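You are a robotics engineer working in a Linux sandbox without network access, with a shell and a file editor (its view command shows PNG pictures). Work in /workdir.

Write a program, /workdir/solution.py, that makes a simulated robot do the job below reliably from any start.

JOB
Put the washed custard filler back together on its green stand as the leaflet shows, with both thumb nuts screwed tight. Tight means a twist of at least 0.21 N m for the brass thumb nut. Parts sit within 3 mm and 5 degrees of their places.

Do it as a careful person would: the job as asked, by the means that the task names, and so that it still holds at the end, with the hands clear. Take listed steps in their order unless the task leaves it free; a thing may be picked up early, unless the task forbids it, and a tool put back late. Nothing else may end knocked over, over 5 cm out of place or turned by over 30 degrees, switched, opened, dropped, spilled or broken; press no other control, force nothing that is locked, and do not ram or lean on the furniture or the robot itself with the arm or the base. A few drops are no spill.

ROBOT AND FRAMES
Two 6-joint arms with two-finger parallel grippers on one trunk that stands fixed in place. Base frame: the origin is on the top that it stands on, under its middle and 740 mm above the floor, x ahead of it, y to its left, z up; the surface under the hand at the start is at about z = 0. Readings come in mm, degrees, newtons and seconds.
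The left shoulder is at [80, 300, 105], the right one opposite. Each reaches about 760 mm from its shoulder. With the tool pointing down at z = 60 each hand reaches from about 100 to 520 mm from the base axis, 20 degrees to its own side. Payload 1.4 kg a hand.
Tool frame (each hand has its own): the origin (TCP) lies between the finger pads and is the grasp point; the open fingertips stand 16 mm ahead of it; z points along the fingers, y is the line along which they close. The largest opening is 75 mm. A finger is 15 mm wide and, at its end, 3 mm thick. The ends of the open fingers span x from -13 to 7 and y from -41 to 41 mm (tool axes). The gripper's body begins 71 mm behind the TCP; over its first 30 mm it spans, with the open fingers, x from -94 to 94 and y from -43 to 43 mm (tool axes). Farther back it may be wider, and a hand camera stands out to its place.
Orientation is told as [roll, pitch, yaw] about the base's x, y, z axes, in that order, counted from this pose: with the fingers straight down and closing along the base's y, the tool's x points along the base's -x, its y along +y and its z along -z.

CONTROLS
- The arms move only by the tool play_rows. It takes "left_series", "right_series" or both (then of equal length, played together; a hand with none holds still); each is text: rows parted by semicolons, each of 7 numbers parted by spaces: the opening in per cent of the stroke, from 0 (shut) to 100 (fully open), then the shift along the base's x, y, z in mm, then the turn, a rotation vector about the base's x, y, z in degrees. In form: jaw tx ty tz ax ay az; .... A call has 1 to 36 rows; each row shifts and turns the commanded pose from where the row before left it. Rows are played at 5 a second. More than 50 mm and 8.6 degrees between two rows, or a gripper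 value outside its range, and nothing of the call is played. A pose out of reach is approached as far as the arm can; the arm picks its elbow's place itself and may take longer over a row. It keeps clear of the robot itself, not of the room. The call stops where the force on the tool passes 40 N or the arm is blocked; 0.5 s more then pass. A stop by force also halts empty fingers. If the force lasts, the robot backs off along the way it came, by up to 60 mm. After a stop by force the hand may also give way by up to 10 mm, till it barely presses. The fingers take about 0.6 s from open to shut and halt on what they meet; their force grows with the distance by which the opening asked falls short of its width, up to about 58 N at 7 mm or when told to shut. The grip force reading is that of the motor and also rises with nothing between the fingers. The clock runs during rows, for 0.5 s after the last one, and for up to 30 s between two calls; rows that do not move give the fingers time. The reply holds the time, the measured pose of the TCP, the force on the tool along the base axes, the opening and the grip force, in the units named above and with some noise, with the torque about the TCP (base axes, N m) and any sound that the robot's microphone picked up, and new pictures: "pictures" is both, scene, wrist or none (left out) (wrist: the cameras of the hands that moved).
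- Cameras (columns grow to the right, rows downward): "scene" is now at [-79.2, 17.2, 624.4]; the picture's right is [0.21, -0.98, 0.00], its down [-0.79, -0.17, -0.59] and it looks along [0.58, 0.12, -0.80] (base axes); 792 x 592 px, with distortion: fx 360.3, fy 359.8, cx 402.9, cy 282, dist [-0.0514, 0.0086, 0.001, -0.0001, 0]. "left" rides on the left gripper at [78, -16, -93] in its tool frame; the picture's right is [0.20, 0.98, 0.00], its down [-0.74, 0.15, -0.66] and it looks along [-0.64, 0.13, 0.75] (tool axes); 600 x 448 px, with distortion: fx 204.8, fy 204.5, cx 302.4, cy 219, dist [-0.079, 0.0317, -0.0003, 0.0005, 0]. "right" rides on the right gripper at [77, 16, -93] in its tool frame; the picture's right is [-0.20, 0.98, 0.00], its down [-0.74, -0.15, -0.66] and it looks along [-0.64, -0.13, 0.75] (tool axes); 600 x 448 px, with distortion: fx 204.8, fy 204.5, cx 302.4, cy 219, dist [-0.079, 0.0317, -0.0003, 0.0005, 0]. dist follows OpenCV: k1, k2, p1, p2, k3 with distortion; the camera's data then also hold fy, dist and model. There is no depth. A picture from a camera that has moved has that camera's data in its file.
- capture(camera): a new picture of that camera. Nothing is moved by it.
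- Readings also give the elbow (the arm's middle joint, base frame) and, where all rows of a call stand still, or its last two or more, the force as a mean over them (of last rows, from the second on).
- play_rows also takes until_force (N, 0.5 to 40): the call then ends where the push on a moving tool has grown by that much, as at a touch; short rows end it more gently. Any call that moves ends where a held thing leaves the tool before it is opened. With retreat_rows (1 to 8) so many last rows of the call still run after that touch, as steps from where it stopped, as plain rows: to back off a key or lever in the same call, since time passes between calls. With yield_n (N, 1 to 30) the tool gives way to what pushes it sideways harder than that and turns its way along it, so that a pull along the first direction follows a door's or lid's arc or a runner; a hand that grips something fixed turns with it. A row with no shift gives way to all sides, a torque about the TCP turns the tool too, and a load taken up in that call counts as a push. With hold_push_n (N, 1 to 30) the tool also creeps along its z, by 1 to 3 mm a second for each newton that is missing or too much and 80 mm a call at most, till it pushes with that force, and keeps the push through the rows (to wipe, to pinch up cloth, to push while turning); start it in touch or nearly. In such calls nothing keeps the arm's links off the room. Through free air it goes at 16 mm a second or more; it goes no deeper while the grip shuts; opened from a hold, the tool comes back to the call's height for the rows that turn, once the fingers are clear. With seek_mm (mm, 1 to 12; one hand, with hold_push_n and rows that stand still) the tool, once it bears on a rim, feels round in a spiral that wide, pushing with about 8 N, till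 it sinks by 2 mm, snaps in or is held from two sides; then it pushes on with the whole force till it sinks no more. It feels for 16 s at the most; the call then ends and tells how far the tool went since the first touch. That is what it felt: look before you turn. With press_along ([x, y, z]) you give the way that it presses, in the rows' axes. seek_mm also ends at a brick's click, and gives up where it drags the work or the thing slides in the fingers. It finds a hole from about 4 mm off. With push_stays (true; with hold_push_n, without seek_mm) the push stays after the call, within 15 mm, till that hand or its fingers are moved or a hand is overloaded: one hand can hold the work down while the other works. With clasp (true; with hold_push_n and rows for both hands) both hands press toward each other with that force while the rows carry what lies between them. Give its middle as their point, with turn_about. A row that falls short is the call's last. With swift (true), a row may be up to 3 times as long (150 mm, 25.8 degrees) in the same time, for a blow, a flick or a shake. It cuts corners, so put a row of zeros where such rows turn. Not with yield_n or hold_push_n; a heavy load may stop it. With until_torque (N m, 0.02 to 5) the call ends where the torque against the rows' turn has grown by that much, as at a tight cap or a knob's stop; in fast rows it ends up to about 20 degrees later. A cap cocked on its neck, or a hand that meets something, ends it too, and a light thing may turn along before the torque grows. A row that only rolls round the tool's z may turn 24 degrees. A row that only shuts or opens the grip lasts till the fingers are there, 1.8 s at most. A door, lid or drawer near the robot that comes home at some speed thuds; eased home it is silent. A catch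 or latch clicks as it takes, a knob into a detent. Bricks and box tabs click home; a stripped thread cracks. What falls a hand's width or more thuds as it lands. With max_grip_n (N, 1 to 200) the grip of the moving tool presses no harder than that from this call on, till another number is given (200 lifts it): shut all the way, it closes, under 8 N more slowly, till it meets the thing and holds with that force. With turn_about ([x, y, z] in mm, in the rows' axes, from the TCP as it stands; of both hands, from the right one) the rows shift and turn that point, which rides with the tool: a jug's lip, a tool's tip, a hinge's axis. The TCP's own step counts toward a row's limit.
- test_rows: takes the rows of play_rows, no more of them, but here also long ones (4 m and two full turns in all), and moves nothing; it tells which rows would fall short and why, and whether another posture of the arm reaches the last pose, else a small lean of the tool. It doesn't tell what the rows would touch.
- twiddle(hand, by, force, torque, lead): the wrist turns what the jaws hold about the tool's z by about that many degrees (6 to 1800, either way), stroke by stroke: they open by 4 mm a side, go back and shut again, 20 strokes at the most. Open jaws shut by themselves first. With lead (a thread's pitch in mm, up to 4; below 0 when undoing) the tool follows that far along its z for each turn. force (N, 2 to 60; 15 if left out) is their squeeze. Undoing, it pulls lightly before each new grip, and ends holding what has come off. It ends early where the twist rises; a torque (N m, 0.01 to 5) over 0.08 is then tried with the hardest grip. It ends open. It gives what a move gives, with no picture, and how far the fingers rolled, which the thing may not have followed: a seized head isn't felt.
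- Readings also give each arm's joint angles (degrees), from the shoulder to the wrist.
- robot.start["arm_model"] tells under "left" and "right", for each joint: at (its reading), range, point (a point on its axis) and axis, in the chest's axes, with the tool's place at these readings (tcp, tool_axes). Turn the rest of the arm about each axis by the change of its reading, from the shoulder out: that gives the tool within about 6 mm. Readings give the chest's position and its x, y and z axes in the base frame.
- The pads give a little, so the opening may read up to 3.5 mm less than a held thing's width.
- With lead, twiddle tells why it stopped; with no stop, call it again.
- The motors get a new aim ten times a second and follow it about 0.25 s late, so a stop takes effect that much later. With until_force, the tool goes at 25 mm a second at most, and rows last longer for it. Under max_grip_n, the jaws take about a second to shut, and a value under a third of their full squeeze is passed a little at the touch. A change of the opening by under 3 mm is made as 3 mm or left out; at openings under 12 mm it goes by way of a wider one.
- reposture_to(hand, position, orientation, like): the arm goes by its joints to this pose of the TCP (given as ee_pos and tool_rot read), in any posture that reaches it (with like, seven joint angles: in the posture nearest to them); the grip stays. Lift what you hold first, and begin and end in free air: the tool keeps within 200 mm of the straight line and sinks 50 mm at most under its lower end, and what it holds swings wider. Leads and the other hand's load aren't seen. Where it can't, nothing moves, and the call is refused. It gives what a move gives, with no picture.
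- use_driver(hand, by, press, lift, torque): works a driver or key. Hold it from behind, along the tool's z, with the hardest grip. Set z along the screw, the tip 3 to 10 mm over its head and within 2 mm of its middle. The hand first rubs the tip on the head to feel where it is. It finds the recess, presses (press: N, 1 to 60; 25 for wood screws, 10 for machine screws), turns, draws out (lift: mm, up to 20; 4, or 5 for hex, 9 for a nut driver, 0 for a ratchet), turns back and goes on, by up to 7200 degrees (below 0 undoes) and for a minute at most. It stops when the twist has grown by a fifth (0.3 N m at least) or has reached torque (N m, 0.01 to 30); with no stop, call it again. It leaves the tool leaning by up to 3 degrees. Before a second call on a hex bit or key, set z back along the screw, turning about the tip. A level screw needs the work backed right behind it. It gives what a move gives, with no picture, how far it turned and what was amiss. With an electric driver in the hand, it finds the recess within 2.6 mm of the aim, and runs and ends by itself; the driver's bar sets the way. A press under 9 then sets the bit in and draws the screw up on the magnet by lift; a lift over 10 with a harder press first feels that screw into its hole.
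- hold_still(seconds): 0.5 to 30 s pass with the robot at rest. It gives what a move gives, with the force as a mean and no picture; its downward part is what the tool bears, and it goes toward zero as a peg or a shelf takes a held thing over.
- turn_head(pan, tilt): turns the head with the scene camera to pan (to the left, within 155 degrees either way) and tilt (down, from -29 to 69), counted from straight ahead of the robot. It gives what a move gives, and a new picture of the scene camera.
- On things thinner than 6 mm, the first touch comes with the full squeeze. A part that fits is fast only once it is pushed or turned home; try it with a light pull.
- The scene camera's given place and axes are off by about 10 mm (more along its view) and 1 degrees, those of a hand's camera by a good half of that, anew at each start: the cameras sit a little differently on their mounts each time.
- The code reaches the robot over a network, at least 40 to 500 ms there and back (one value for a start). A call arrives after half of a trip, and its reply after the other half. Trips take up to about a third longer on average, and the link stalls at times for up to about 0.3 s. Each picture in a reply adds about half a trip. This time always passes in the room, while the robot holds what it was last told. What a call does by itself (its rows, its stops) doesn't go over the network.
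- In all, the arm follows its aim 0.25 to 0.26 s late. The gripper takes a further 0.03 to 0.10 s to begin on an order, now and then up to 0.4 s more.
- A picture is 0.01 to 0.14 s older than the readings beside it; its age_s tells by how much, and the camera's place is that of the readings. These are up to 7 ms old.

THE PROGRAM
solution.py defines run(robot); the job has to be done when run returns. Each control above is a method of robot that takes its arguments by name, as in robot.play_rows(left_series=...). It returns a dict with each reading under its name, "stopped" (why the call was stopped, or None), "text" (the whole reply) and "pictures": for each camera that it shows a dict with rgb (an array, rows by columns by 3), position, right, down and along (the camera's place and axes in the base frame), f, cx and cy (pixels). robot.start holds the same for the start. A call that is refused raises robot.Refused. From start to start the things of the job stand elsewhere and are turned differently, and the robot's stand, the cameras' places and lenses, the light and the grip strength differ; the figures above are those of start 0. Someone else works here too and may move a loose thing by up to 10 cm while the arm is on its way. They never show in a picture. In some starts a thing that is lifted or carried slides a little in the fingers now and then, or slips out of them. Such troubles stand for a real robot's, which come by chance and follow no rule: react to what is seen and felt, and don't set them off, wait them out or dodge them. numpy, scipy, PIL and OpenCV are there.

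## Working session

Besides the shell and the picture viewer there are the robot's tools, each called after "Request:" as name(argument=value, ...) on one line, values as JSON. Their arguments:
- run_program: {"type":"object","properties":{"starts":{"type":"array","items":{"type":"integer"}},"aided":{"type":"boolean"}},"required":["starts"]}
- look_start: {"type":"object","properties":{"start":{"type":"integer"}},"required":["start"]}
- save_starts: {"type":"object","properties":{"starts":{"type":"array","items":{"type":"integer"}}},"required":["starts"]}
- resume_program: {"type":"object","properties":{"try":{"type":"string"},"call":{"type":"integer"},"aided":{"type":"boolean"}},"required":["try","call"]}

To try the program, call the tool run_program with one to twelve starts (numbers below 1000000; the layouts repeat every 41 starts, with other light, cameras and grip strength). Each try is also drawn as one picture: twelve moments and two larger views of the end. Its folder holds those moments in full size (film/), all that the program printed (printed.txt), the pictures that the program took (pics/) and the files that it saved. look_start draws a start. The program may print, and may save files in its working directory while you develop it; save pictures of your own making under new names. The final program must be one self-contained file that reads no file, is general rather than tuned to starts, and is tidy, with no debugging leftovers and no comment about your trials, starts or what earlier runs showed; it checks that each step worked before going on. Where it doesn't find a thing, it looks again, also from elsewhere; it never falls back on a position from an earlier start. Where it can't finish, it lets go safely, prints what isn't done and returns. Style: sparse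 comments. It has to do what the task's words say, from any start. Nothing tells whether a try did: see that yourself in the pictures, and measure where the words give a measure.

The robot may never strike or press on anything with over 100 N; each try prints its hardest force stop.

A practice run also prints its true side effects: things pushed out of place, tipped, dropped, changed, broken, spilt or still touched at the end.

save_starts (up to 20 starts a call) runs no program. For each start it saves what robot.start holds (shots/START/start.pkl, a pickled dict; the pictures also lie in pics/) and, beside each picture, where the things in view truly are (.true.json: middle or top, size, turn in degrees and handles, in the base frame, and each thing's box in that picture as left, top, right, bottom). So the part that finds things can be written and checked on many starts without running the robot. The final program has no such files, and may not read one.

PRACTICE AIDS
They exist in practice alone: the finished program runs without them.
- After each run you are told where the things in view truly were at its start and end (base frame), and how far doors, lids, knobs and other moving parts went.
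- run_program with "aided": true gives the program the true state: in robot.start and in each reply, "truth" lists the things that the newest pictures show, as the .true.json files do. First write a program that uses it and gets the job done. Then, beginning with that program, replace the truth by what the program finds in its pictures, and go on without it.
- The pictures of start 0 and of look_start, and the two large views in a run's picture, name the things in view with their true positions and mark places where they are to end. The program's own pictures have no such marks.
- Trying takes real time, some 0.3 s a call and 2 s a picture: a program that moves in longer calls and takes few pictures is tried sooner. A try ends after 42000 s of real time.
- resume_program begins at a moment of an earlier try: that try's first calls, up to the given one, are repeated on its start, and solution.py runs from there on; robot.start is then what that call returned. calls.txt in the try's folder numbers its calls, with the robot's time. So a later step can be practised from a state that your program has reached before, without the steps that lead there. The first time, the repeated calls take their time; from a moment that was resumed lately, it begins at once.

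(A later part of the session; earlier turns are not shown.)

Request:
run_program(starts=[1012,1013,1014,1015,1016,1017,1018,1019,1021,1022,1023,1024])

```text
start 1012: the program ran to its end; ended at 1893 s after 755 calls; force stops 0; side effects: none; picture: runs/081_start1012/film.png
truly, at the start (base frame, mm): custard filler stand middle [350.0, 248.0, 84.0], turned -82.0 degrees; white nozzle middle [415.0, 648.0, 26.0], turned 111.0 degrees; white nozzle middle [494.0, 217.0, 26.0], turned 55.0 degrees; white nozzle middle [137.0, 608.0, 26.0], turned 0.0 degrees; blue gasket middle [255.0, -60.0, 18.0], turned -90.0 degrees; red valve middle [245.0, 620.0, 42.0], turned -90.0 degrees; red valve middle [245.0, 550.0, 42.0], turned -90.0 degrees; red valve middle [245.0, 480.0, 42.0], turned -90.0 degrees; amber barrel middle [75.0, 534.0, 31.0], turned -139.0 degrees; amber barrel middle [491.0, 514.0, 31.0], turned 44.0 degrees; amber barrel middle [377.0, 451.0, 31.0], turned -1.0 degrees; clamp plate middle [345.0, -60.0, 19.0], turned -90.0 degrees; wooden push bar middle [488.0, -133.0, 9.0], turned 94.0 degrees; black piston middle [481.0, 387.0, 44.0], turned 85.0 degrees; black piston middle [466.0, 140.0, 44.0], turned 7.0 degrees; black piston middle [486.0, 53.0, 44.0], turned -35.0 degrees
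truly, at the end (base frame, mm): custard filler stand middle [350.0, 248.0, 84.0], turned -82.0 degrees; blue gasket middle [350.0, 248.0, 82.0], turned -82.0 degrees; amber barrel middle [338.0, 323.0, 115.0], turned 93.0 degrees; amber barrel middle [348.0, 248.0, 115.0], turned 7.0 degrees; amber barrel middle [360.0, 174.0, 115.0], turned -83.0 degrees; clamp plate middle [350.0, 248.0, 149.0], turned -82.0 degrees; wooden push bar middle [349.0, 248.0, 197.0], turned -82.0 degrees; black piston middle [349.0, 248.0, 162.0], turned 34.0 degrees; black piston middle [338.0, 323.0, 162.0], turned 89.0 degrees; black piston middle [359.0, 174.0, 162.0], turned -38.0 degrees; brass thumb nut middle [332.0, 369.0, 160.0], turned -67.0 degrees; brass thumb nut middle [367.0, 127.0, 160.0], turned -90.0 degrees
713 the bar does not go in | 755 The filler is together and both nuts are tight. cpu 104 wall 4170 rss 228

start 1013: the program ran to its end; ended at 1461 s after 551 calls; force stops 0; side effects: none; picture: runs/081_start1013/film.png
truly, at the start (base frame, mm): custard filler stand middle [393.0, 17.0, 84.0], turned -91.0 degrees; white nozzle middle [382.0, 474.0, 26.0], turned 48.0 degrees; white nozzle middle [547.0, 94.0, 26.0], turned -180.0 degrees; white nozzle middle [224.0, -31.0, 26.0], turned 14.0 degrees; blue gasket middle [305.0, -310.0, 18.0], turned -90.0 degrees; red valve middle [295.0, 370.0, 42.0], turned -90.0 degrees; red valve middle [295.0, 300.0, 42.0], turned -90.0 degrees; red valve middle [295.0, 230.0, 42.0], turned -90.0 degrees; amber barrel middle [453.0, 217.0, 31.0], turned -173.0 degrees; amber barrel middle [220.0, 452.0, 31.0], turned 21.0 degrees; amber barrel middle [206.0, 281.0, 31.0], turned 101.0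 degrees; clamp plate middle [395.0, -310.0, 19.0], turned -90.0 degrees; wooden push bar middle [581.0, -288.0, 9.0], turned 22.0 degrees; black piston middle [230.0, 92.0, 44.0], turned -85.0 degrees; black piston middle [431.0, 297.0, 44.0], turned 97.0 degrees; black piston middle [524.0, -117.0, 44.0], turned 149.0 degrees
truly, at the end (base frame, mm): custard filler stand middle [393.0, 17.0, 84.0], turned -91.0 degrees; blue gasket middle [393.0, 17.0, 82.0], turned -91.0 degrees; amber barrel middle [391.0, -60.0, 115.0], turned 156.0 degrees; amber barrel middle [392.0, 18.0, 115.0], turned -56.0 degrees; amber barrel middle [394.0, 94.0, 115.0], turned 25.0 degrees; clamp plate middle [392.0, 18.0, 149.0], turned 89.0 degrees; wooden push bar middle [392.0, 17.0, 197.0], turned 89.0 degrees; black piston middle [394.0, 94.0, 163.0], turned -71.0 degrees; black piston middle [392.0, 18.0, 162.0], turned 51.0 degrees; black piston middle [390.0, -59.0, 162.0], turned 148.0 degrees; brass thumb nut middle [395.0, 139.0, 160.0], turned -98.0 degrees; brass thumb nut middle [390.0, -105.0, 160.0], turned -120.0 degrees
49 the nozzle is not where it was | 551 The filler is together and both nuts are tight. cpu 96 wall 3248 rss 229

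start 1014: the program ran to its end; ended at 1456 s after 632 calls; force stops 0; side effects: none; picture: runs/081_start1014/film.png
truly, at the start (base frame, mm): custard filler stand middle [344.0, 6.0, 84.0], turned -83.0 degrees; white nozzle middle [446.0, 398.0, 26.0], turned -68.0 degrees; white nozzle middle [199.0, 29.0, 26.0], turned 56.0 degrees; white nozzle middle [74.0, 63.0, 26.0], turned 2.0 degrees; blue gasket middle [255.0, -310.0, 18.0], turned -90.0 degrees; red valve middle [245.0, 370.0, 42.0], turned -90.0 degrees; red valve middle [245.0, 300.0, 42.0], turned -90.0 degrees; red valve middle [245.0, 230.0, 42.0], turned -90.0 degrees; amber barrel middle [353.0, 244.0, 31.0], turned 158.0 degrees; amber barrel middle [392.0, 491.0, 31.0], turned -57.0 degrees; amber barrel middle [598.0, 305.0, 31.0], turned -18.0 degrees; clamp plate middle [345.0, -310.0, 19.0], turned -90.0 degrees; wooden push bar middle [195.0, -204.0, 9.0], turned -87.0 degrees; black piston middle [469.0, 128.0, 44.0], turned 99.0 degrees; black piston middle [452.0, 256.0, 44.0], turned 36.0 degrees; black piston middle [160.0, 170.0, 44.0], turned 100.0 degrees
truly, at the end (base frame, mm): custard filler stand middle [344.0, 6.0, 84.0], turned -83.0 degrees; blue gasket middle [343.0, 6.0, 82.0], turned 97.0 degrees; amber barrel middle [343.0, 6.0, 115.0], turned 105.0 degrees; amber barrel middle [333.0, 82.0, 115.0], turned -95.0 degrees; amber barrel middle [353.0, -69.0, 115.0], turned -70.0 degrees; clamp plate middle [344.0, 5.0, 149.0], turned 97.0 degrees; wooden push bar middle [343.0, 6.0, 197.0], turned -82.0 degrees; black piston middle [343.0, 7.0, 162.0], turned 78.0 degrees; black piston middle [333.0, 82.0, 162.0], turned 0.0 degrees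; black piston middle [352.0, -69.0, 162.0], turned 50.0 degrees; brass thumb nut middle [360.0, -115.0, 160.0], turned -47.0 degrees; brass thumb nut middle [328.0, 127.0, 160.0], turned 65.0 degrees
632 The filler is together and both nuts are tight. cpu 85 wall 3463 rss 229

start 1015: the program ran to its end; ended at 3050 s after 681 calls; force stops 0; side effects: filler nozzle2 on the floor; picture: runs/081_start1015/film.png
truly, at the start (base frame, mm): custard filler stand middle [313.0, -18.0, 84.0], turned -88.0 degrees; white nozzle middle [418.0, 130.0, 26.0], turned -141.0 degrees; white nozzle middle [249.0, 400.0, 26.0], turned 89.0 degrees; white nozzle middle [421.0, -138.0, 26.0], turned -85.0 degrees; blue gasket middle [255.0, -360.0, 18.0], turned -90.0 degrees; red valve middle [245.0, 320.0, 42.0], turned -90.0 degrees; red valve middle [245.0, 250.0, 42.0], turned -90.0 degrees; red valve middle [245.0, 180.0, 42.0], turned -90.0 degrees; amber barrel middle [388.0, 324.0, 31.0], turned 35.0 degrees; amber barrel middle [185.0, 141.0, 31.0], turned 110.0 degrees; amber barrel middle [540.0, 223.0, 31.0], turned 6.0 degrees; clamp plate middle [345.0, -360.0, 19.0], turned -90.0 degrees; wooden push bar middle [498.0, -387.0, 18.0], turned 126.0 degrees; black piston middle [362.0, 210.0, 44.0], turned 163.0 degrees; black piston middle [167.0, 27.0, 44.0], turned 98.0 degrees; black piston middle [75.0, -92.0, 44.0], turned 100.0 degrees
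truly, at the end (base frame, mm): custard filler stand middle [314.0, -16.0, 84.0], turned -87.0 degrees; white nozzle middle [311.0, 60.0, 74.0], turned 53.0 degrees; white nozzle middle [318.0, -92.0, 74.0], turned 107.0 degrees; blue gasket middle [314.0, -16.0, 82.0], turned 93.0 degrees; red valve middle [245.0, 320.0, 42.0], turned -90.0 degrees; red valve middle [245.0, 250.0, 42.0], turned -90.0 degrees; red valve middle [245.0, 180.0, 42.0], turned -90.0 degrees; amber barrel middle [388.0, 324.0, 31.0], turned 35.0 degrees; amber barrel middle [185.0, 141.0, 31.0], turned 110.0 degrees; amber barrel middle [540.0, 223.0, 31.0], turned 6.0 degrees; clamp plate middle [345.0, -360.0, 19.0], turned -90.0 degrees; wooden push bar middle [260.0, -357.0, 25.0], turned 89.0 degrees; black piston middle [362.0, 210.0, 44.0], turned 163.0 degrees; black piston middle [167.0, 27.0, 44.0], turned 98.0 degrees; black piston middle [75.0, -92.0, 44.0], turned 100.0 degrees; brass thumb nut middle [493.0, 109.0, 9.0], turned -137.0 degrees
zzle is not where it was | 374 the left hand has nowhere to look from | 447 a nozzle is not to be found | 469 the nozzle cannot be taken as planned | 472 the nozzle is not where it was | 502 the left hand has nowhere to look from | 539 a nozzle is not to be found | 577 the nozzle is not where it was | 606 the left hand has nowhere to look from | 680 a nozzle is not to be found | 680 Giving up: too many tries have failed | 681 Not done: 1 x nozzle not in place, 3 x valve not in place, 3 x barrel  cpu 1306 wall 3872 rss 229

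start 1016: the program ran to its end; ended at 1838 s after 706 calls; force stops 0; side effects: none; picture: runs/081_start1016/film.png
truly, at the start (base frame, mm): custard filler stand middle [379.0, -110.0, 84.0], turned -90.0 degrees; white nozzle middle [267.0, 369.0, 26.0], turned -140.0 degrees; white nozzle middle [451.0, 371.0, 26.0], turned -109.0 degrees; white nozzle middle [155.0, 202.0, 26.0], turned 114.0 degrees; blue gasket middle [305.0, -410.0, 18.0], turned -90.0 degrees; red valve middle [295.0, 270.0, 42.0], turned -90.0 degrees; red valve middle [295.0, 200.0, 42.0], turned -90.0 degrees; red valve middle [295.0, 130.0, 42.0], turned -90.0 degrees; amber barrel middle [62.0, 122.0, 31.0], turned -125.0 degrees; amber barrel middle [228.0, 35.0, 31.0], turned 49.0 degrees; amber barrel middle [476.0, 190.0, 31.0], turned -88.0 degrees; clamp plate middle [395.0, -410.0, 19.0], turned -90.0 degrees; wooden push bar middle [485.0, -383.0, 25.0], turned 100.0 degrees; black piston middle [539.0, -123.0, 44.0], turned 4.0 degrees; black piston middle [472.0, 79.0, 44.0], turned -9.0 degrees; black piston middle [234.0, -236.0, 44.0], turned -123.0 degrees
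truly, at the end (base frame, mm): custard filler stand middle [379.0, -110.0, 84.0], turned -90.0 degrees; blue gasket middle [379.0, -110.0, 82.0], turned -90.0 degrees; amber barrel middle [379.0, -110.0, 115.0], turned 160.0 degrees; amber barrel middle [378.0, -186.0, 115.0], turned 34.0 degrees; amber barrel middle [379.0, -34.0, 115.0], turned -135.0 degrees; clamp plate middle [379.0, -109.0, 149.0], turned 90.0 degrees; wooden push bar middle [378.0, -109.0, 197.0], turned -91.0 degrees; black piston middle [378.0, -110.0, 162.0], turned -26.0 degrees; black piston middle [378.0, -33.0, 162.0], turned -29.0 degrees; black piston middle [377.0, -186.0, 163.0], turned -94.0 degrees; brass thumb nut middle [378.0, -232.0, 160.0], turned 83.0 degrees; brass thumb nut middle [379.0, 12.0, 160.0], turned -63.0 degrees
706 The filler is together and both nuts are tight. cpu 89 wall 4542 rss 230

start 1017: the program ran to its end; ended at 1805 s after 693 calls; force stops 0; side effects: none; picture: runs/081_start1017/film.png
truly, at the start (base frame, mm): custard filler stand middle [356.0, 5.0, 84.0], turned -90.0 degrees; white nozzle middle [479.0, 115.0, 26.0], turned 150.0 degrees; white nozzle middle [241.0, -70.0, 26.0], turned -92.0 degrees; white nozzle middle [172.0, 328.0, 26.0], turned -50.0 degrees; blue gasket middle [305.0, -310.0, 18.0], turned -90.0 degrees; red valve middle [295.0, 370.0, 42.0], turned -90.0 degrees; red valve middle [295.0, 300.0, 42.0], turned -90.0 degrees; red valve middle [295.0, 230.0, 42.0], turned -90.0 degrees; amber barrel middle [487.0, 419.0, 31.0], turned -180.0 degrees; amber barrel middle [173.0, 423.0, 31.0], turned -105.0 degrees; amber barrel middle [426.0, 341.0, 31.0], turned 40.0 degrees; clamp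 plate middle [395.0, -310.0, 19.0], turned -90.0 degrees; wooden push bar middle [516.0, -296.0, 9.0], turned 88.0 degrees; black piston middle [478.0, 41.0, 44.0], turned 152.0 degrees; black piston middle [144.0, 54.0, 44.0], turned 32.0 degrees; black piston middle [185.0, -261.0, 44.0], turned -110.0 degrees
truly, at the end (base frame, mm): custard filler stand middle [356.0, 5.0, 84.0], turned -90.0 degrees; blue gasket middle [357.0, 5.0, 82.0], turned 90.0 degrees; amber barrel middle [356.0, 6.0, 115.0], turned 135.0 degrees; amber barrel middle [358.0, 82.0, 115.0], turned -135.0 degrees; amber barrel middle [356.0, -70.0, 115.0], turned -2.0 degrees; clamp plate middle [357.0, 6.0, 149.0], turned 90.0 degrees; wooden push bar middle [357.0, 5.0, 197.0], turned 90.0 degrees; black piston middle [357.0, 82.0, 162.0], turned -164.0 degrees; black piston middle [356.0, 6.0, 162.0], turned 2.0 degrees; black piston middle [356.0, -71.0, 162.0], turned -170.0 degrees; brass thumb nut middle [357.0, 127.0, 160.0], turned 143.0 degrees; brass thumb nut middle [356.0, -117.0, 160.0], turned 170.0 degrees
693 The filler is together and both nuts are tight. cpu 91 wall 4213 rss 228

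start 1018: the program ran to its end; ended at 1457 s after 563 calls; force stops 0; side effects: none; picture: runs/081_start1018/film.png
truly, at the start (base frame, mm): custard filler stand middle [339.0, 217.0, 84.0], turned -91.0 degrees; white nozzle middle [146.0, 457.0, 26.0], turned 162.0 degrees; white nozzle middle [118.0, 539.0, 26.0], turned -27.0 degrees; white nozzle middle [505.0, 90.0, 26.0], turned 111.0 degrees; blue gasket middle [305.0, -110.0, 18.0], turned -90.0 degrees; red valve middle [295.0, 570.0, 42.0], turned -90.0 degrees; red valve middle [295.0, 500.0, 42.0], turned -90.0 degrees; red valve middle [295.0, 430.0, 42.0], turned -90.0 degrees; amber barrel middle [633.0, 531.0, 31.0], turned -41.0 degrees; amber barrel middle [441.0, 595.0, 31.0], turned 130.0 degrees; amber barrel middle [457.0, 425.0, 31.0], turned -121.0 degrees; clamp plate middle [395.0, -110.0, 19.0], turned -90.0 degrees; wooden push bar middle [541.0, -153.0, 20.0], turned 180.0 degrees; black piston middle [475.0, 243.0, 44.0], turned -124.0 degrees; black piston middle [127.0, 105.0, 44.0], turned 148.0 degrees; black piston middle [235.0, 178.0, 44.0], turned 113.0 degrees
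truly, at the end (base frame, mm): custard filler stand middle [339.0, 217.0, 84.0], turned -91.0 degrees; blue gasket middle [339.0, 218.0, 82.0], turned -91.0 degrees; amber barrel middle [338.0, 141.0, 115.0], turned -102.0 degrees; amber barrel middle [338.0, 217.0, 115.0], turned 115.0 degrees; amber barrel middle [341.0, 294.0, 115.0], turned 178.0 degrees; clamp plate middle [340.0, 217.0, 149.0], turned -91.0 degrees; wooden push bar middle [339.0, 217.0, 197.0], turned -91.0 degrees; black piston middle [340.0, 293.0, 162.0], turned -169.0 degrees; black piston middle [339.0, 217.0, 162.0], turned 179.0 degrees; black piston middle [338.0, 142.0, 162.0], turned 98.0 degrees; brass thumb nut middle [341.0, 339.0, 160.0], turned 71.0 degrees; brass thumb nut middle [337.0, 95.0, 160.0], turned 158.0 degrees
563 The filler is together and both nuts are tight. cpu 83 wall 3240 rss 229

start 1019: the program ran to its end; ended at 1646 s after 574 calls; force stops 0; side effects: none; picture: runs/081_start1019/film.png
truly, at the start (base frame, mm): custard filler stand middle [389.0, 113.0, 84.0], turned -87.0 degrees; white nozzle middle [413.0, 584.0, 26.0], turned 176.0 degrees; white nozzle middle [224.0, 82.0, 26.0], turned 118.0 degrees; white nozzle middle [191.0, 422.0, 26.0], turned 82.0 degrees; blue gasket middle [305.0, -210.0, 18.0], turned -90.0 degrees; red valve middle [295.0, 470.0, 42.0], turned -90.0 degrees; red valve middle [295.0, 400.0, 42.0], turned -90.0 degrees; red valve middle [295.0, 330.0, 42.0], turned -90.0 degrees; amber barrel middle [532.0, 211.0, 31.0], turned -162.0 degrees; amber barrel middle [493.0, 98.0, 31.0], turned 80.0 degrees; amber barrel middle [216.0, 320.0, 31.0], turned 110.0 degrees; clamp plate middle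 [395.0, -210.0, 19.0], turned -90.0 degrees; wooden push bar middle [468.0, -288.0, 22.0], turned 90.0 degrees; black piston middle [539.0, 312.0, 44.0], turned -39.0 degrees; black piston middle [191.0, 229.0, 44.0], turned 134.0 degrees; black piston middle [523.0, 32.0, 44.0], turned 101.0 degrees
truly, at the end (base frame, mm): custard filler stand middle [389.0, 113.0, 84.0], turned -87.0 degrees; blue gasket middle [389.0, 113.0, 82.0], turned -87.0 degrees; amber barrel middle [388.0, 113.0, 115.0], turned -173.0 degrees; amber barrel middle [393.0, 37.0, 115.0], turned 144.0 degrees; amber barrel middle [385.0, 189.0, 115.0], turned 25.0 degrees; clamp plate middle [389.0, 114.0, 149.0], turned -87.0 degrees; wooden push bar middle [389.0, 114.0, 197.0], turned 93.0 degrees; black piston middle [388.0, 113.0, 162.0], turned -65.0 degrees; black piston middle [385.0, 189.0, 162.0], turned 92.0 degrees; black piston middle [393.0, 37.0, 162.0], turned 135.0 degrees; brass thumb nut middle [396.0, -9.0, 160.0], turned 65.0 degrees; brass thumb nut middle [382.0, 235.0, 160.0], turned -147.0 degrees
88 the nozzle is not in the fingers | 189 the barrel is not in the fingers | 503 the right arm was stopped: it fell short | 574 The filler is together and both nuts are tight. cpu 112 wall 3777 rss 229

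start 1021: the program ran to its end; ended at 1606 s after 589 calls; force stops 0; side effects: none; picture: runs/081_start1021/film.png
truly, at the start (base frame, mm): custard filler stand middle [356.0, 33.0, 84.0], turned -93.0 degrees; white nozzle middle [675.0, 259.0, 26.0], turned 50.0 degrees; white nozzle middle [480.0, 230.0, 26.0], turned 106.0 degrees; white nozzle middle [513.0, 399.0, 26.0], turned 120.0 degrees; blue gasket middle [305.0, -310.0, 18.0], turned -90.0 degrees; red valve middle [295.0, 370.0, 42.0], turned -90.0 degrees; red valve middle [295.0, 300.0, 42.0], turned -90.0 degrees; red valve middle [295.0, 230.0, 42.0], turned -90.0 degrees; amber barrel middle [431.0, 387.0, 31.0], turned 123.0 degrees; amber barrel middle [301.0, 500.0, 31.0], turned -163.0 degrees; amber barrel middle [166.0, 159.0, 31.0], turned 64.0 degrees; clamp plate middle [395.0, -310.0, 19.0], turned -90.0 degrees; wooden push bar middle [218.0, -200.0, 9.0], turned 98.0 degrees; black piston middle [496.0, -150.0, 44.0], turned 94.0 degrees; black piston middle [157.0, -11.0, 44.0], turned 129.0 degrees; black piston middle [463.0, -386.0, 44.0], turned -15.0 degrees
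truly, at the end (base frame, mm): custard filler stand middle [356.0, 33.0, 84.0], turned -93.0 degrees; blue gasket middle [356.0, 33.0, 82.0], turned -93.0 degrees; amber barrel middle [356.0, 33.0, 115.0], turned 74.0 degrees; amber barrel middle [360.0, 110.0, 115.0], turned 148.0 degrees; amber barrel middle [352.0, -43.0, 115.0], turned -14.0 degrees; clamp plate middle [356.0, 33.0, 149.0], turned 87.0 degrees; wooden push bar middle [356.0, 33.0, 197.0], turned 87.0 degrees; black piston middle [351.0, -43.0, 162.0], turned 116.0 degrees; black piston middle [360.0, 110.0, 162.0], turned 170.0 degrees; black piston middle [356.0, 33.0, 162.0], turned 41.0 degrees; brass thumb nut middle [363.0, 155.0, 160.0], turned -98.0 degrees; brass thumb nut middle [349.0, -89.0, 160.0], turned -66.0 degrees
589 The filler is together and both nuts are tight. cpu 86 wall 3884 rss 228

start 1022: the program ran to its end; ended at 1698 s after 625 calls; force stops 0; side effects: none; picture: runs/081_start1022/film.png
truly, at the start (base frame, mm): custard filler stand middle [363.0, 93.0, 84.0], turned -89.0 degrees; white nozzle middle [252.0, 523.0, 26.0], turned -45.0 degrees; white nozzle middle [517.0, 534.0, 26.0], turned -17.0 degrees; white nozzle middle [479.0, 14.0, 26.0], turned -52.0 degrees; blue gasket middle [305.0, -210.0, 18.0], turned -90.0 degrees; red valve middle [295.0, 470.0, 42.0], turned -90.0 degrees; red valve middle [295.0, 400.0, 42.0], turned -90.0 degrees; red valve middle [295.0, 330.0, 42.0], turned -90.0 degrees; amber barrel middle [197.0, 255.0, 31.0], turned 153.0 degrees; amber barrel middle [365.0, 575.0, 31.0], turned -145.0 degrees; amber barrel middle [416.0, 332.0, 31.0], turned 56.0 degrees; clamp plate middle [395.0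, -210.0, 19.0], turned -90.0 degrees; wooden push bar middle [538.0, -181.0, 9.0], turned 23.0 degrees; black piston middle [536.0, 363.0, 44.0], turned 77.0 degrees; black piston middle [524.0, 162.0, 44.0], turned -42.0 degrees; black piston middle [529.0, -82.0, 44.0], turned -76.0 degrees
truly, at the end (base frame, mm): custard filler stand middle [363.0, 93.0, 84.0], turned -89.0 degrees; blue gasket middle [363.0, 93.0, 82.0], turned -90.0 degrees; amber barrel middle [362.0, 169.0, 115.0], turned 93.0 degrees; amber barrel middle [362.0, 94.0, 115.0], turned -174.0 degrees; amber barrel middle [364.0, 19.0, 115.0], turned -4.0 degrees; clamp plate middle [363.0, 94.0, 149.0], turned -89.0 degrees; wooden push bar middle [362.0, 94.0, 197.0], turned 91.0 degrees; black piston middle [362.0, 170.0, 162.0], turned 32.0 degrees; black piston middle [362.0, 94.0, 162.0], turned -27.0 degrees; black piston middle [363.0, 18.0, 162.0], turned -60.0 degrees; brass thumb nut middle [362.0, 215.0, 160.0], turned 20.0 degrees; brass thumb nut middle [364.0, -29.0, 160.0], turned -169.0 degrees
85 the nozzle is not in the fingers | 625 The filler is together and both nuts are tight. cpu 96 wall 3859 rss 230

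start 1023: the program ran to its end; ended at 1642 s after 597 calls; force stops 0; side effects: none; picture: runs/081_start1023/film.png
truly, at the start (base frame, mm): custard filler stand middle [320.0, 237.0, 84.0], turned -94.0 degrees; white nozzle middle [422.0, 414.0, 26.0], turned 4.0 degrees; white nozzle middle [467.0, 270.0, 26.0], turned -132.0 degrees; white nozzle middle [468.0, 664.0, 26.0], turned 81.0 degrees; blue gasket middle [255.0, -60.0, 18.0], turned -90.0 degrees; red valve middle [245.0, 620.0, 42.0], turned -90.0 degrees; red valve middle [245.0, 550.0, 42.0], turned -90.0 degrees; red valve middle [245.0, 480.0, 42.0], turned -90.0 degrees; amber barrel middle [465.0, 528.0, 31.0], turned -12.0 degrees; amber barrel middle [88.0, 618.0, 31.0], turned 26.0 degrees; amber barrel middle [384.0, 698.0, 31.0], turned 112.0 degrees; clamp plate middle [345.0, -60.0, 19.0], turned -90.0 degrees; wooden push bar middle [441.0, -23.0, 25.0], turned 115.0 degrees; black piston middle [493.0, 456.0, 44.0], turned -7.0 degrees; black piston middle [380.0, 484.0, 44.0], turned -16.0 degrees; black piston middle [449.0, 157.0, 44.0], turned 29.0 degrees
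truly, at the end (base frame, mm): custard filler stand middle [320.0, 237.0, 84.0], turned -94.0 degrees; blue gasket middle [320.0, 237.0, 82.0], turned -94.0 degrees; amber barrel middle [314.0, 162.0, 115.0], turned -107.0 degrees; amber barrel middle [319.0, 237.0, 115.0], turned -82.0 degrees; amber barrel middle [324.0, 312.0, 115.0], turned 62.0 degrees; clamp plate middle [320.0, 236.0, 149.0], turned -94.0 degrees; wooden push bar middle [319.0, 237.0, 197.0], turned 86.0 degrees; black piston middle [313.0, 162.0, 162.0], turned -55.0 degrees; black piston middle [319.0, 237.0, 162.0], turned -64.0 degrees; black piston middle [324.0, 313.0, 163.0], turned 100.0 degrees; brass thumb nut middle [328.0, 359.0, 160.0], turned -15.0 degrees; brass thumb nut middle [311.0, 115.0, 160.0], turned -155.0 degrees
47 the left arm was stopped: it fell short | 50 the left arm was stopped: it fell short | 597 The filler is together and both nuts are tight. cpu 91 wall 3537 rss 227

start 1024: the program ran to its end; ended at 1647 s after 631 calls; force stops 0; side effects: none; picture: runs/081_start1024/film.png
truly, at the start (base frame, mm): custard filler stand middle [398.0, 7.0, 84.0], turned -91.0 degrees; white nozzle middle [580.0, 283.0, 26.0], turned 180.0 degrees; white nozzle middle [234.0, 184.0, 26.0], turned 114.0 degrees; white nozzle middle [509.0, 119.0, 26.0], turned -75.0 degrees; blue gasket middle [305.0, -310.0, 18.0], turned -90.0 degrees; red valve middle [295.0, 370.0, 42.0], turned -90.0 degrees; red valve middle [295.0, 300.0, 42.0], turned -90.0 degrees; red valve middle [295.0, 230.0, 42.0], turned -90.0 degrees; amber barrel middle [164.0, 176.0, 31.0], turned 27.0 degrees; amber barrel middle [271.0, 449.0, 31.0], turned -173.0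 degrees; amber barrel middle [405.0, 288.0, 31.0], turned 46.0 degrees; clamp plate middle [395.0, -310.0, 19.0], turned -90.0 degrees; wooden push bar middle [494.0, -400.0, 20.0], turned 107.0 degrees; black piston middle [198.0, 72.0, 44.0], turned -92.0 degrees; black piston middle [264.0, -104.0, 44.0], turned 162.0 degrees; black piston middle [490.0, -187.0, 44.0], turned -39.0 degrees
truly, at the end (base frame, mm): custard filler stand middle [398.0, 7.0, 84.0], turned -91.0 degrees; blue gasket middle [398.0, 8.0, 82.0], turned 89.0 degrees; amber barrel middle [400.0, 84.0, 115.0], turned -3.0 degrees; amber barrel middle [395.0, -68.0, 115.0], turned 113.0 degrees; amber barrel middle [398.0, 8.0, 115.0], turned -1.0 degrees; clamp plate middle [398.0, 7.0, 149.0], turned -92.0 degrees; wooden push bar middle [397.0, 8.0, 197.0], turned -92.0 degrees; black piston middle [399.0, 83.0, 162.0], turned -64.0 degrees; black piston middle [395.0, -68.0, 162.0], turned 147.0 degrees; black piston middle [397.0, 7.0, 162.0], turned -10.0 degrees; brass thumb nut middle [395.0, -115.0, 160.0], turned 1.0 degrees; brass thumb nut middle [401.0, 129.0, 160.0], turned 110.0 degrees
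58 the nozzle is not where it was | 631 The filler is together and both nuts are tight. cpu 94 wall 4105 rss 228
```

```bash
cd /workdir; cut -c1-210 runs/081_start1015/log.txt | head -90
```

```text
[3 12s p1] scan head ['gasket', 'plate', 'rack', 'bar', 'valve', 'piston', 'barrel', 'nut', 'nozzle'] -> [] 14.4s
[18 95s p12] scan head ['gasket', 'plate', 'rack', 'bar', 'valve', 'piston', 'barrel', 'nut', 'nozzle'] -> [] 13.8s
[18 95s p12] parts [('gasket', 248, -364, 18, 1.5), ('plate', 340, -367, 14, 1.4), ('rack', 277, 245, 0, 1.4), ('bar', 493, -396, 6, 1.7), ('valve', 246, 176, 25, 2.6), ('valve', 248, 245, 24, 2.3), ('valve', 2
[18 95s p12] checkpoint ready
[25 132s p14] pick ('gasket', 'right', [249.0, -367.0, 17.0], '10/-0')
[29 147s p17] !! play_rows stopped in row 7 (right hand): the held thing left the tool; the commanded pose is now the measured one {}
[29 147s p17] >> the gasket is not in the fingers
[30 148s p17] !! play_rows None {'heard': 'thud, thud'}
[31 149s p17] !! play_rows None {'heard': 'thud'}
[33 152s p18] doubt ('gasket', [309.0, -25.0, 2.0], 'let_go')
[33 152s p18] let_go None
[33 152s p18] gauge True [0.79 0.79 0.69] jump [-2.07 -2.21 -0.81 -0.14  0.26 -1.03] stand [312.25 -23.06] 1.8
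[33 152s p18] adopt gasket [477.  -2.  12.] lean 18 match 1.56
[33 152s p18] scan hand ['gasket'] -> [] 4.2s
[34 161s p19] examine ('gasket', [479.0, 0.0, 12.0], 21, 1.6)
[35 169s p20] gauge True [0.86 0.81 0.34] jump [-1.94 -1.63 -1.38 -0.33  0.36 -0.26] stand [312.42 -22.89] 1.94
[40 183s p21] >> the gasket is not in the fingers
[44 188s p22] doubt ('gasket', [479.0, 0.0, 11.0], 'let_go')
[44 188s p22] let_go None
[46 199s p23] examine ('nut', [492.0, 100.0, 8.0], 0, 1.1)
[46 199s p23] adopt gasket [479.  -1.  10.] lean 20 match 1.50
[46 199s p23] scan hand ['gasket'] -> [] 2.5s
[47 206s p24] examine ('gasket', [479.0, 0.0, 13.0], 20, 1.6)
[54 229s p26] >> the gasket is not in the fingers
[58 234s p27] doubt ('gasket', [478.0, 0.0, 11.0], 'let_go')
[58 234s p27] let_go None
[58 234s p27] adopt gasket [479.   0.  11.] lean 21 match 1.36
[58 234s p27] scan hand ['gasket'] -> [] 3.4s
[59 243s p28] examine ('gasket', [479.0, 0.0, 13.0], 18, 1.6)
[61 255s p29] refine nozzle False [-0.02  0.43  0.93] at [419.4  121.85  -1.22] lean 0.2 jump [0. 0. 0. 0. 0. 0.]
[61 255s p29] doubt ('nozzle', [419.0, 122.0, 24.0], 'review')
[61 255s p29] scan hand ['nozzle'] -> ['nozzle'] 11.5s
[68 287s p30] >> the gasket is not in the fingers
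[72 293s p31] doubt ('gasket', [478.0, 1.0, 11.0], 'let_go')
[72 293s p31] let_go None
[72 293s p31] adopt gasket [479.  -0.  11.] lean 21 match 1.42
[72 293s p31] scan hand ['gasket', 'nozzle'] -> ['nozzle'] 10.1s
[73 309s p32] examine ('gasket', [480.0, 1.0, 13.0], 20, 1.6)
[75 316s p33] adopt nozzle [509. 147.  25.] lean 180 match 1.18
[75 316s p33] scan head ['nozzle'] -> [] 16.4s
[76 337s p34] examine ('nozzle', [509.0, 146.0, 25.0], 180, 1.6)
[83 360s p37] >> the gasket is not in the fingers
[87 365s p38] doubt ('gasket', [478.0, -0.0, 11.0], 'let_go')
[87 365s p38] let_go None
[87 365s p38] adopt gasket [478.  -1.  11.] lean 20 match 1.42
[87 365s p38] scan hand ['gasket'] -> [] 2.3s
[88 372s p39] examine ('gasket', [479.0, 0.0, 11.0], 20, 1.6)
[97 400s p41] pick ('gasket', 'right', [479.0, 1.0, 9.0], '-0/-0')
[107 426s p43] put_down None
[107 426s p43] relay ('gasket', True, [253.0, -364.0, 18.0], 0)
[108 432s p44] examine ('gasket', [253.0, -362.0, 18.0], 0, 1.6)
[116 458s p47] pick ('gasket', 'right', [253.0, -363.0, 16.0], '10/0')
[117 467s p47] !! play_rows stopped in row 35 (right hand): the held thing left the tool; the commanded pose is now the measured one {}
[117 467s p47] >> the gasket is not in the fingers
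[121 472s p48] doubt ('gasket', [272.0, -62.0, 2.0], 'let_go')
[121 472s p48] let_go None
[121 472s p48] scan hand ['gasket'] -> ['gasket'] 4.4s
[123 483s p49] adopt gasket [ 325. -111.   28.] lean 6 match 1.26
[123 483s p49] scan head ['gasket'] -> [] 3.8s
[124 491s p50] refine gasket False [ 0.06 -0.08  0.65] at [ 324.77 -110.63   25.54] lean 6.4 jump [0. 0. 0. 0. 0. 0.]
[124 491s p50] refine gasket False [ 0.06 -0.08  0.65] at [ 324.77 -110.63   25.54] lean 6.4 jump [0. 0. 0. 0. 0. 0.]
[124 491s p50] doubt ('gasket', [325.0, -111.0, 28.0], 'reject')
[124 491s p50] examine ('gasket', [272.0, -62.0, 2.0], 5, 1.3)
[126 500s p51] adopt gasket [ 330. -117.   25.] lean 8 match 1.22
[126 500s p51] scan head ['gasket'] -> [] 4.0s
[127 510s p52] examine ('gasket', [292.0, -89.0, 82.0], 0, 1.6)
[136 537s p54] !! play_rows stopped in row 7 (right hand): the held thing left the tool; the commanded pose is now the measured one {}
[136 537s p54] >> the gasket is not in the fingers
[140 542s p55] doubt ('gasket', [297.0, -92.0, 2.0], 'let_go')
[140 542s p55] let_go None
[140 542s p55] scan hand ['gasket'] -> ['gasket'] 4.3s
[142 552s p56] adopt gasket [ 332. -112.   25.] lean 6 match 1.19
[142 552s p56] scan head ['gasket'] -> [] 3.4s
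[143 560s p57] refine gasket False [-0.   -0.05  0.74] at [ 331.95 -112.34   23.09] lean 6.4 jump [0. 0. 0. 0. 0. 0.]
[143 560s p57] refine gasket False [-0.   -0.05  0.74] at [ 331.95 -112.34   23.09] lean 6.4 jump [0. 0. 0. 0. 0. 0.]
[143 560s p57] doubt ('gasket', [332.0, -112.0, 25.0], 'reject')
[143 560s p57] examine ('gasket', [297.0, -92.0, 2.0], 0, 1.2)
[145 568s p58] scan head ['gasket'] -> ['gasket'] 2.9s
[146 572s p59] scan head ['gasket'] -> ['gasket'] 3.3s
[147 581s p60] adopt gasket [ 402. -145.   20.] lean 41 match 1.07
[147 581s p60] scan hand ['gasket'] -> [] 2.8s
[148 587s p61] refine gasket False [0.05 0.   0.56] at [ 402.69 -146.09   18.61] lean 41.1 jump [0. 0. 0. 0. 0. 0.]
[148 587s p61] refine gasket False [0.05 0.   0.56] at [ 402.69 -146.09   18.61] lean 41.1 jump [0. 0. 0. 0. 0. 0.]
[148 587s p61] doubt ('gasket', [402.0, -145.0, 20.0], 'reject')
[148 587s p61] examine ('gasket', [297.0, -92.0, 2.0], 0, 1.1)
[149 593s p62] adopt gasket [ 313. -104.   54.] lean 15 match 1.15
[149 593s p62] scan hand ['gasket'] -> [] 3.9s
[150 600s p63] examine ('gasket', [298.0, -90.0, 82.0], 0, 1.5)
[160 630s p66] pick ('gasket', 'right', [297.0, -90.0, 80.0], '25/-51')
[165 644s p70] enter ('gasket', array([-0.2,  0.1, -0. ]))
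```

View /workdir/runs/081_start1015/film.png

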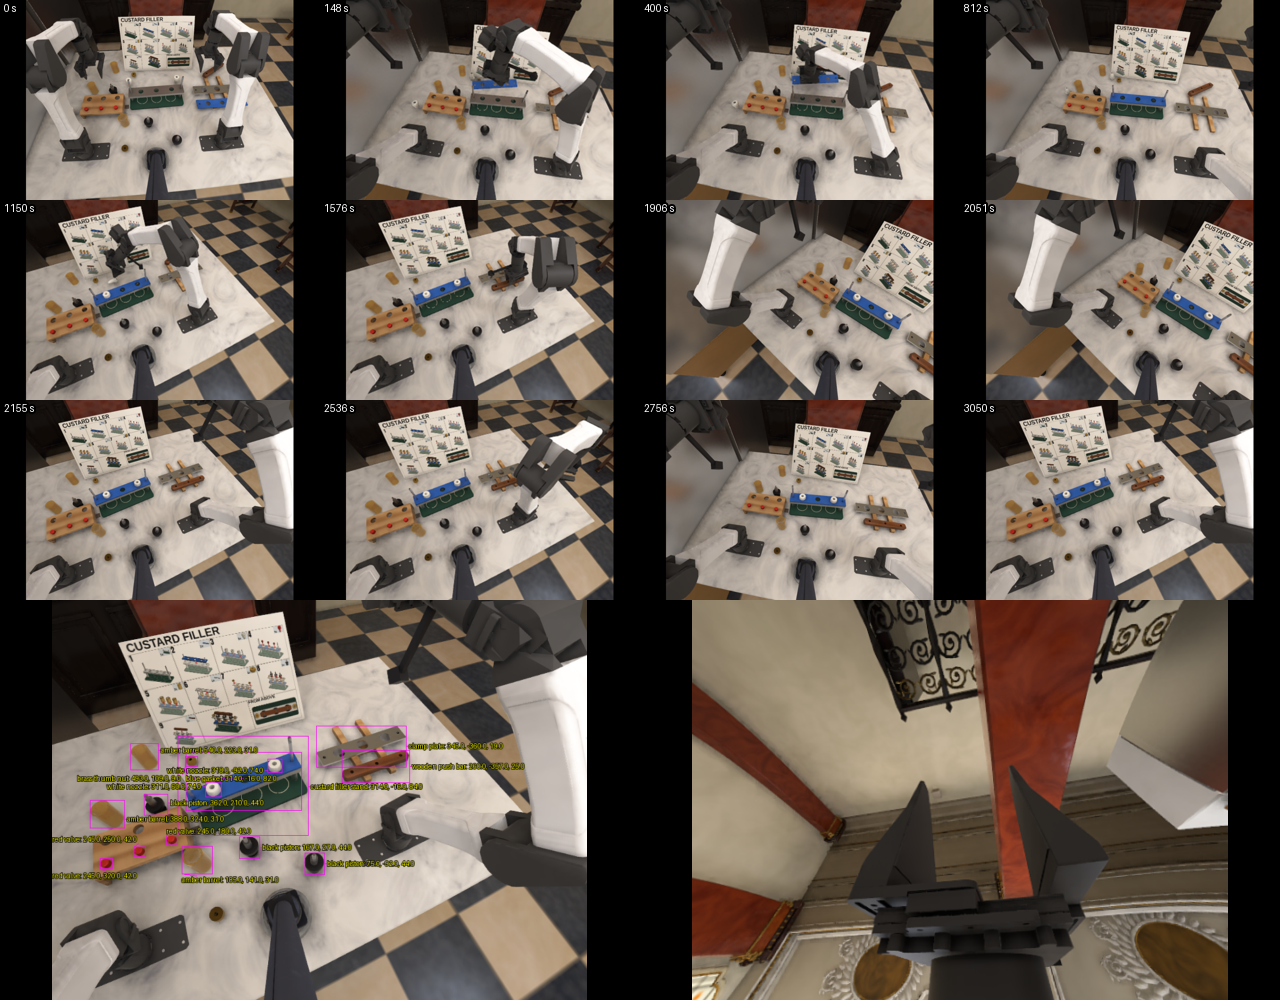

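```bash
cd /workdir && cut -c1-190 runs/081_start1015/log.txt | sed -n 90,175p
```

```text
[165 644s p70] enter ('gasket', array([-0.2,  0.1, -0. ]))
[174 685s p76] lower [-0.5  0.  84.3]
[177 689s p77]    q gasket True [0.94 0.87 0.55]
[177 689s p77] on_seat ('gasket', 0.0, -0.3)
[177 689s p77] checkpoint gasket
[181 705s p79] refine nozzle False [0.11 0.62 1.  ] at [251.32 395.62  -0.07] lean 0.8 jump [0. 0. 0. 0. 0. 0.]
[181 705s p79] refine nozzle False [0.11 0.62 1.  ] at [251.32 395.62  -0.07] lean 0.8 jump [0. 0. 0. 0. 0. 0.]
[181 705s p79] doubt ('nozzle', [252.0, 395.0, 25.0], 'reject')
[181 705s p79] >> the nozzle is not where it was
[183 708s p80] scan hand ['nozzle'] -> ['nozzle'] 7.2s
[185 721s p81] scan head ['nozzle'] -> ['nozzle'] 11.1s
[186 734s p82] scan head ['nozzle'] -> ['nozzle'] 10.4s
[187 746s p83] scan head ['nozzle'] -> ['nozzle'] 10.9s
[188 762s p84] scan hand ['nozzle'] -> ['nozzle'] 3.9s
[189 772s p85] adopt nozzle [350. 371.  25.] lean 180 match 1.54
[189 772s p85] scan hand ['nozzle'] -> [] 4.6s
[190 781s p86] gauge True [0.74 0.1  0.57] jump [-0.41 -1.13  2.88 -0.29 -0.31 -0.19] stand [313.06 -21.81] 2.3
[190 781s p86] examine ('nozzle', [352.0, 371.0, 26.0], 179, 1.6)
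[192 792s p87] refine nozzle False [-0.01  0.26  1.  ] at [ 495.43 -175.12    9.24] lean 83.3 jump [0. 0. 0. 0. 0. 0.]
[192 792s p87] refine nozzle False [-0.01  0.26  1.  ] at [ 495.43 -175.12    9.24] lean 83.3 jump [0. 0. 0. 0. 0. 0.]
[192 792s p87] doubt ('nozzle', [472.0, -165.0, 12.0], 'reject')
[192 792s p87] >> the nozzle is not where it was
[194 795s p88] scan hand ['nozzle'] -> ['nozzle'] 10.2s
[196 812s p89] scan head ['nozzle'] -> ['nozzle'] 10.4s
[197 824s p90] scan head ['nozzle'] -> ['nozzle'] 9.4s
[198 835s p91] scan head ['nozzle'] -> ['nozzle'] 10.0s
[199 850s p92] adopt nozzle [606. 189.  17.] lean 68 match 1.01
[199 850s p92] scan hand ['nozzle'] -> [] 8.0s
[201 867s p93] refine nozzle False [0.07 0.18 1.  ] at [623.32 172.74   7.6 ] lean 67.8 jump [0. 0. 0. 0. 0. 0.]
[201 867s p93] refine nozzle False [0.07 0.18 1.  ] at [623.32 172.74   7.6 ] lean 67.8 jump [0. 0. 0. 0. 0. 0.]
[201 867s p93] doubt ('nozzle', [606.0, 189.0, 17.0], 'reject')
[201 867s p93] examine ('nozzle', [472.0, -165.0, 12.0], 83, 1.0)
[203 880s p94] scan hand ['nozzle'] -> ['nozzle'] 7.9s
[204 892s p95] scan hand ['nozzle'] -> ['nozzle'] 7.2s
[224 912s p96] scan hand ['nozzle'] -> ['nozzle'] 5.7s
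[232 940s p97] pick ('nozzle', 'right', [510.0, 148.0, 55.0], '-135')
[240 962s p99] put_down None
[240 962s p99] relay ('nozzle', True, [175.0, -100.0, 13.0], 78)
[242 972s p100] examine ('nozzle', [184.0, -110.0, 13.0], 78, 1.7)
[244 986s p101] scan hand ['nozzle'] -> ['nozzle'] 10.7s
[250 1011s p102] pick ('nozzle', 'left', [199.0, -130.0, 7.0], '-40')
[253 1025s p103] enter ('nozzle', array([-0.3, -0. , -0. ]))
[253 1025s p103] lower [-0.7 75.8 73. ]
[256 1029s p104]    q nozzle True [0.97 0.61 1.  ]
[256 1029s p104] on_seat ('nozzle', 76.0, 7.0)
[273 1062s p105] push False
[276 1067s p106]    q nozzle True [0.88 0.56 0.76]
[276 1067s p106] on_seat ('nozzle', 76.0, 0.1)
[284 1079s p107] scan hand ['nozzle'] -> ['nozzle'] 4.0s
[300 1102s p109] pick ('nozzle', 'left', [350.0, 369.0, 53.0], '168')
[309 1125s p111] put_down None
[309 1125s p111] relay ('nozzle', True, [450.0, 0.0, 13.0], 78)
[310 1128s p112] examine ('nozzle', [447.0, 12.0, 14.0], 77, 1.8)
[312 1140s p113] adopt nozzle [329. 423.   8.] lean 89 match 1.44
[312 1140s p113] scan hand ['nozzle'] -> [] 7.5s
[319 1164s p115] pick ('nozzle', 'right', [449.0, 38.0, 8.0], '-30')
[322 1177s p116] enter ('nozzle', array([ 0.1, -0.1, -0. ]))
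[322 1177s p116] lower [  0.4 -76.2  73.2]
[325 1181s p117]    q nozzle True [0.97 0.39 1.  ]
[325 1181s p117] on_seat ('nozzle', -76.0, 7.3)
[342 1213s p118] push False
[345 1220s p119]    q nozzle True [0.87 0.44 0.84]
[345 1220s p119] on_seat ('nozzle', -76.0, 0.2)
[347 1230s p120] refine nozzle False [-0.02 -0.07  1.  ] at [303.68 418.71   7.09] lean 88.9 jump [0. 0. 0. 0. 0. 0.]
[347 1230s p120] refine nozzle False [-0.02 -0.07  1.  ] at [303.68 418.71   7.09] lean 88.9 jump [0. 0. 0. 0. 0. 0.]
[347 1230s p120] doubt ('nozzle', [329.0, 423.0, 8.0], 'reject')
[347 1230s p120] examine ('nozzle', [472.0, -165.0, 12.0], 83, 1.4)
[347 1230s p120] scan hand ['nozzle'] -> ['nozzle'] 3.7s
[349 1241s p121] scan head ['nozzle'] -> ['nozzle'] 9.9s
[350 1252s p122] scan head ['nozzle'] -> ['nozzle'] 8.5s
[351 1263s p123] scan head ['nozzle'] -> ['nozzle'] 9.9s
[352 1278s p124] scan hand ['nozzle'] -> ['nozzle'] 9.4s
[353 1294s p125] adopt nozzle [505. 125.   8.] lean 87 match 1.30
[353 1294s p125] scan hand ['nozzle'] -> [] 7.2s
[355 1310s p126] refine nozzle False [ 0.11 -0.1   0.95] at [515.66 148.51   6.66] lean 87.5 jump [0. 0. 0. 0. 0. 0.]
[355 1310s p126] refine nozzle False [ 0.11 -0.1   0.95] at [515.66 148.51   6.66] lean 87.5 jump [0. 0. 0. 0. 0. 0.]
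[355 1310s p126] doubt ('nozzle', [505.0, 125.0, 8.0], 'reject')
[355 1310s p126] examine ('nozzle', [472.0, -165.0, 12.0], 83, 1.3)
[357 1323s p127] scan hand ['nozzle'] -> ['nozzle'] 8.7s
[358 1337s p128] scan hand ['nozzle'] -> ['nozzle'] 8.3s
[359 1352s p129] scan hand ['nozzle'] -> ['nozzle'] 7.2s
[361 1370s p130] adopt nozzle [684. 191.  15.] lean 76 match 1.10
[361 1370s p130] scan hand ['nozzle'] -> [] 7.5s
[362 1383s p131] refine nozzle False [0.02 0.07 1.  ] at [693.95 168.3    9.35] lean 76.2 jump [0. 0. 0. 0. 0. 0.]
[362 1383s p131] refine nozzle False [0.02 0.07 1.  ] at [693.95 168.3    9.35] lean 76.2 jump [0. 0. 0. 0. 0. 0.]
[362 1383s p131] doubt ('nozzle', [684.0, 191.0, 15.0], 'reject')
```

```bash
cd /workdir && cat pn.py; ls runs/081_start1015/ runs/081_start1015/o | head -80 | tr '\n' ' '
```

```text
"""pn.py RUN x0 x1 y0 y1 scale p...: montage of the run's p-th pictures"""
import cv2,glob,numpy as np,sys
F=[f for f in sorted(glob.glob('/workdir/runs/%s/pics/*.png'%sys.argv[1]),key=lambda f:int(f.split('/')[-1].split('_')[0])) if '/000_' not in f]
x0,x1,y0,y1=map(int,sys.argv[2:6]);k=float(sys.argv[6])
cv2.imwrite('/tmp/m.png',np.hstack([cv2.resize(cv2.resize(cv2.imread(F[int(p)-1]),(600,448))[y0:y1,x0:x1],None,fx=k,fy=k,interpolation=cv2.INTER_AREA if k<1 else cv2.INTER_CUBIC) for p in sys.argv[7:]]))
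runs/081_start1015/: calls.txt ck_gasket.pkl ck_ready.pkl film film.png follow.pkl log.txt o pics plays.pkl printed.txt solution.py v  runs/081_start1015/o: 000_stand.jpg 001_scan.jpg 001_stand.jpg 002_stand.jpg 003_stand.jpg 004_stand.jpg 005_stand.jpg 006_stand.jpg 007_stand.jpg 008_stand.jpg 009_stand.jpg 010_stand.jpg 011_stand.jpg 012_scan.jpg 012_stand.jpg 013_gasket.jpg 014_gasket.jpg 015_held.jpg 016_held.jpg 016_stand.jpg 018_scan.jpg 018_stand.jpg 019_gasket.jpg 020_gasket.jpg 020_stand.jpg 021_gasket.jpg 021_stand.jpg 023_nut.jpg 023_scan.jpg 023_stand.jpg 024_gasket.jpg 025_gasket.jpg 025_stand.jpg 026_gasket.jpg 027_scan.jpg 027_stand.jpg 028_gasket.jpg 029_gasket.jpg 029_nozzle.jpg 029_scan.jpg 029_stand.jpg 030_gasket.jpg 030_stand.jpg 031_scan.jpg 031_stand.jpg 032_gasket.jpg 033_scan.jpg 034_nozzle.jpg 035_gasket.jpg 035_stand.jpg 037_gasket.jpg 038_scan.jpg 039_gasket.jpg 040_gasket.jpg 040_stand.jpg 041_gasket.jpg 041_stand.jpg 042_held.jpg 044_gasket.jpg 044_stand.jpg 045_gasket.jpg 047_gasket.jpg 048_scan.jpg 048_stand.jpg 
```

```bash
cd /workdir && cat > mo.py <<'EOF'
"""mo.py RUN cols name...: montage of overlays"""
import cv2,glob,numpy as np,sys
c=int(sys.argv[2]); I=[]
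for n in sys.argv[3:]:
    f=sorted(glob.glob('/workdir/runs/%s/o/%s*'%(sys.argv[1],n)))[0]
    im=cv2.resize(cv2.imread(f),(640,478),interpolation=cv2.INTER_AREA); cv2.putText(im,f.split('/')[-1],(5,18),0,.55,(0,255,0),1); I.append(im)
while len(I)%c: I.append(I[0]*0)
cv2.imwrite('/tmp/m.png',np.vstack([np.hstack(I[k:k+c]) for k in range(0,len(I),c)]))
EOF
python mo.py 081_start1015 3 012_scan 018_scan 019_g 033_scan 049_scan 081_scan
```

```text
(no output)
```

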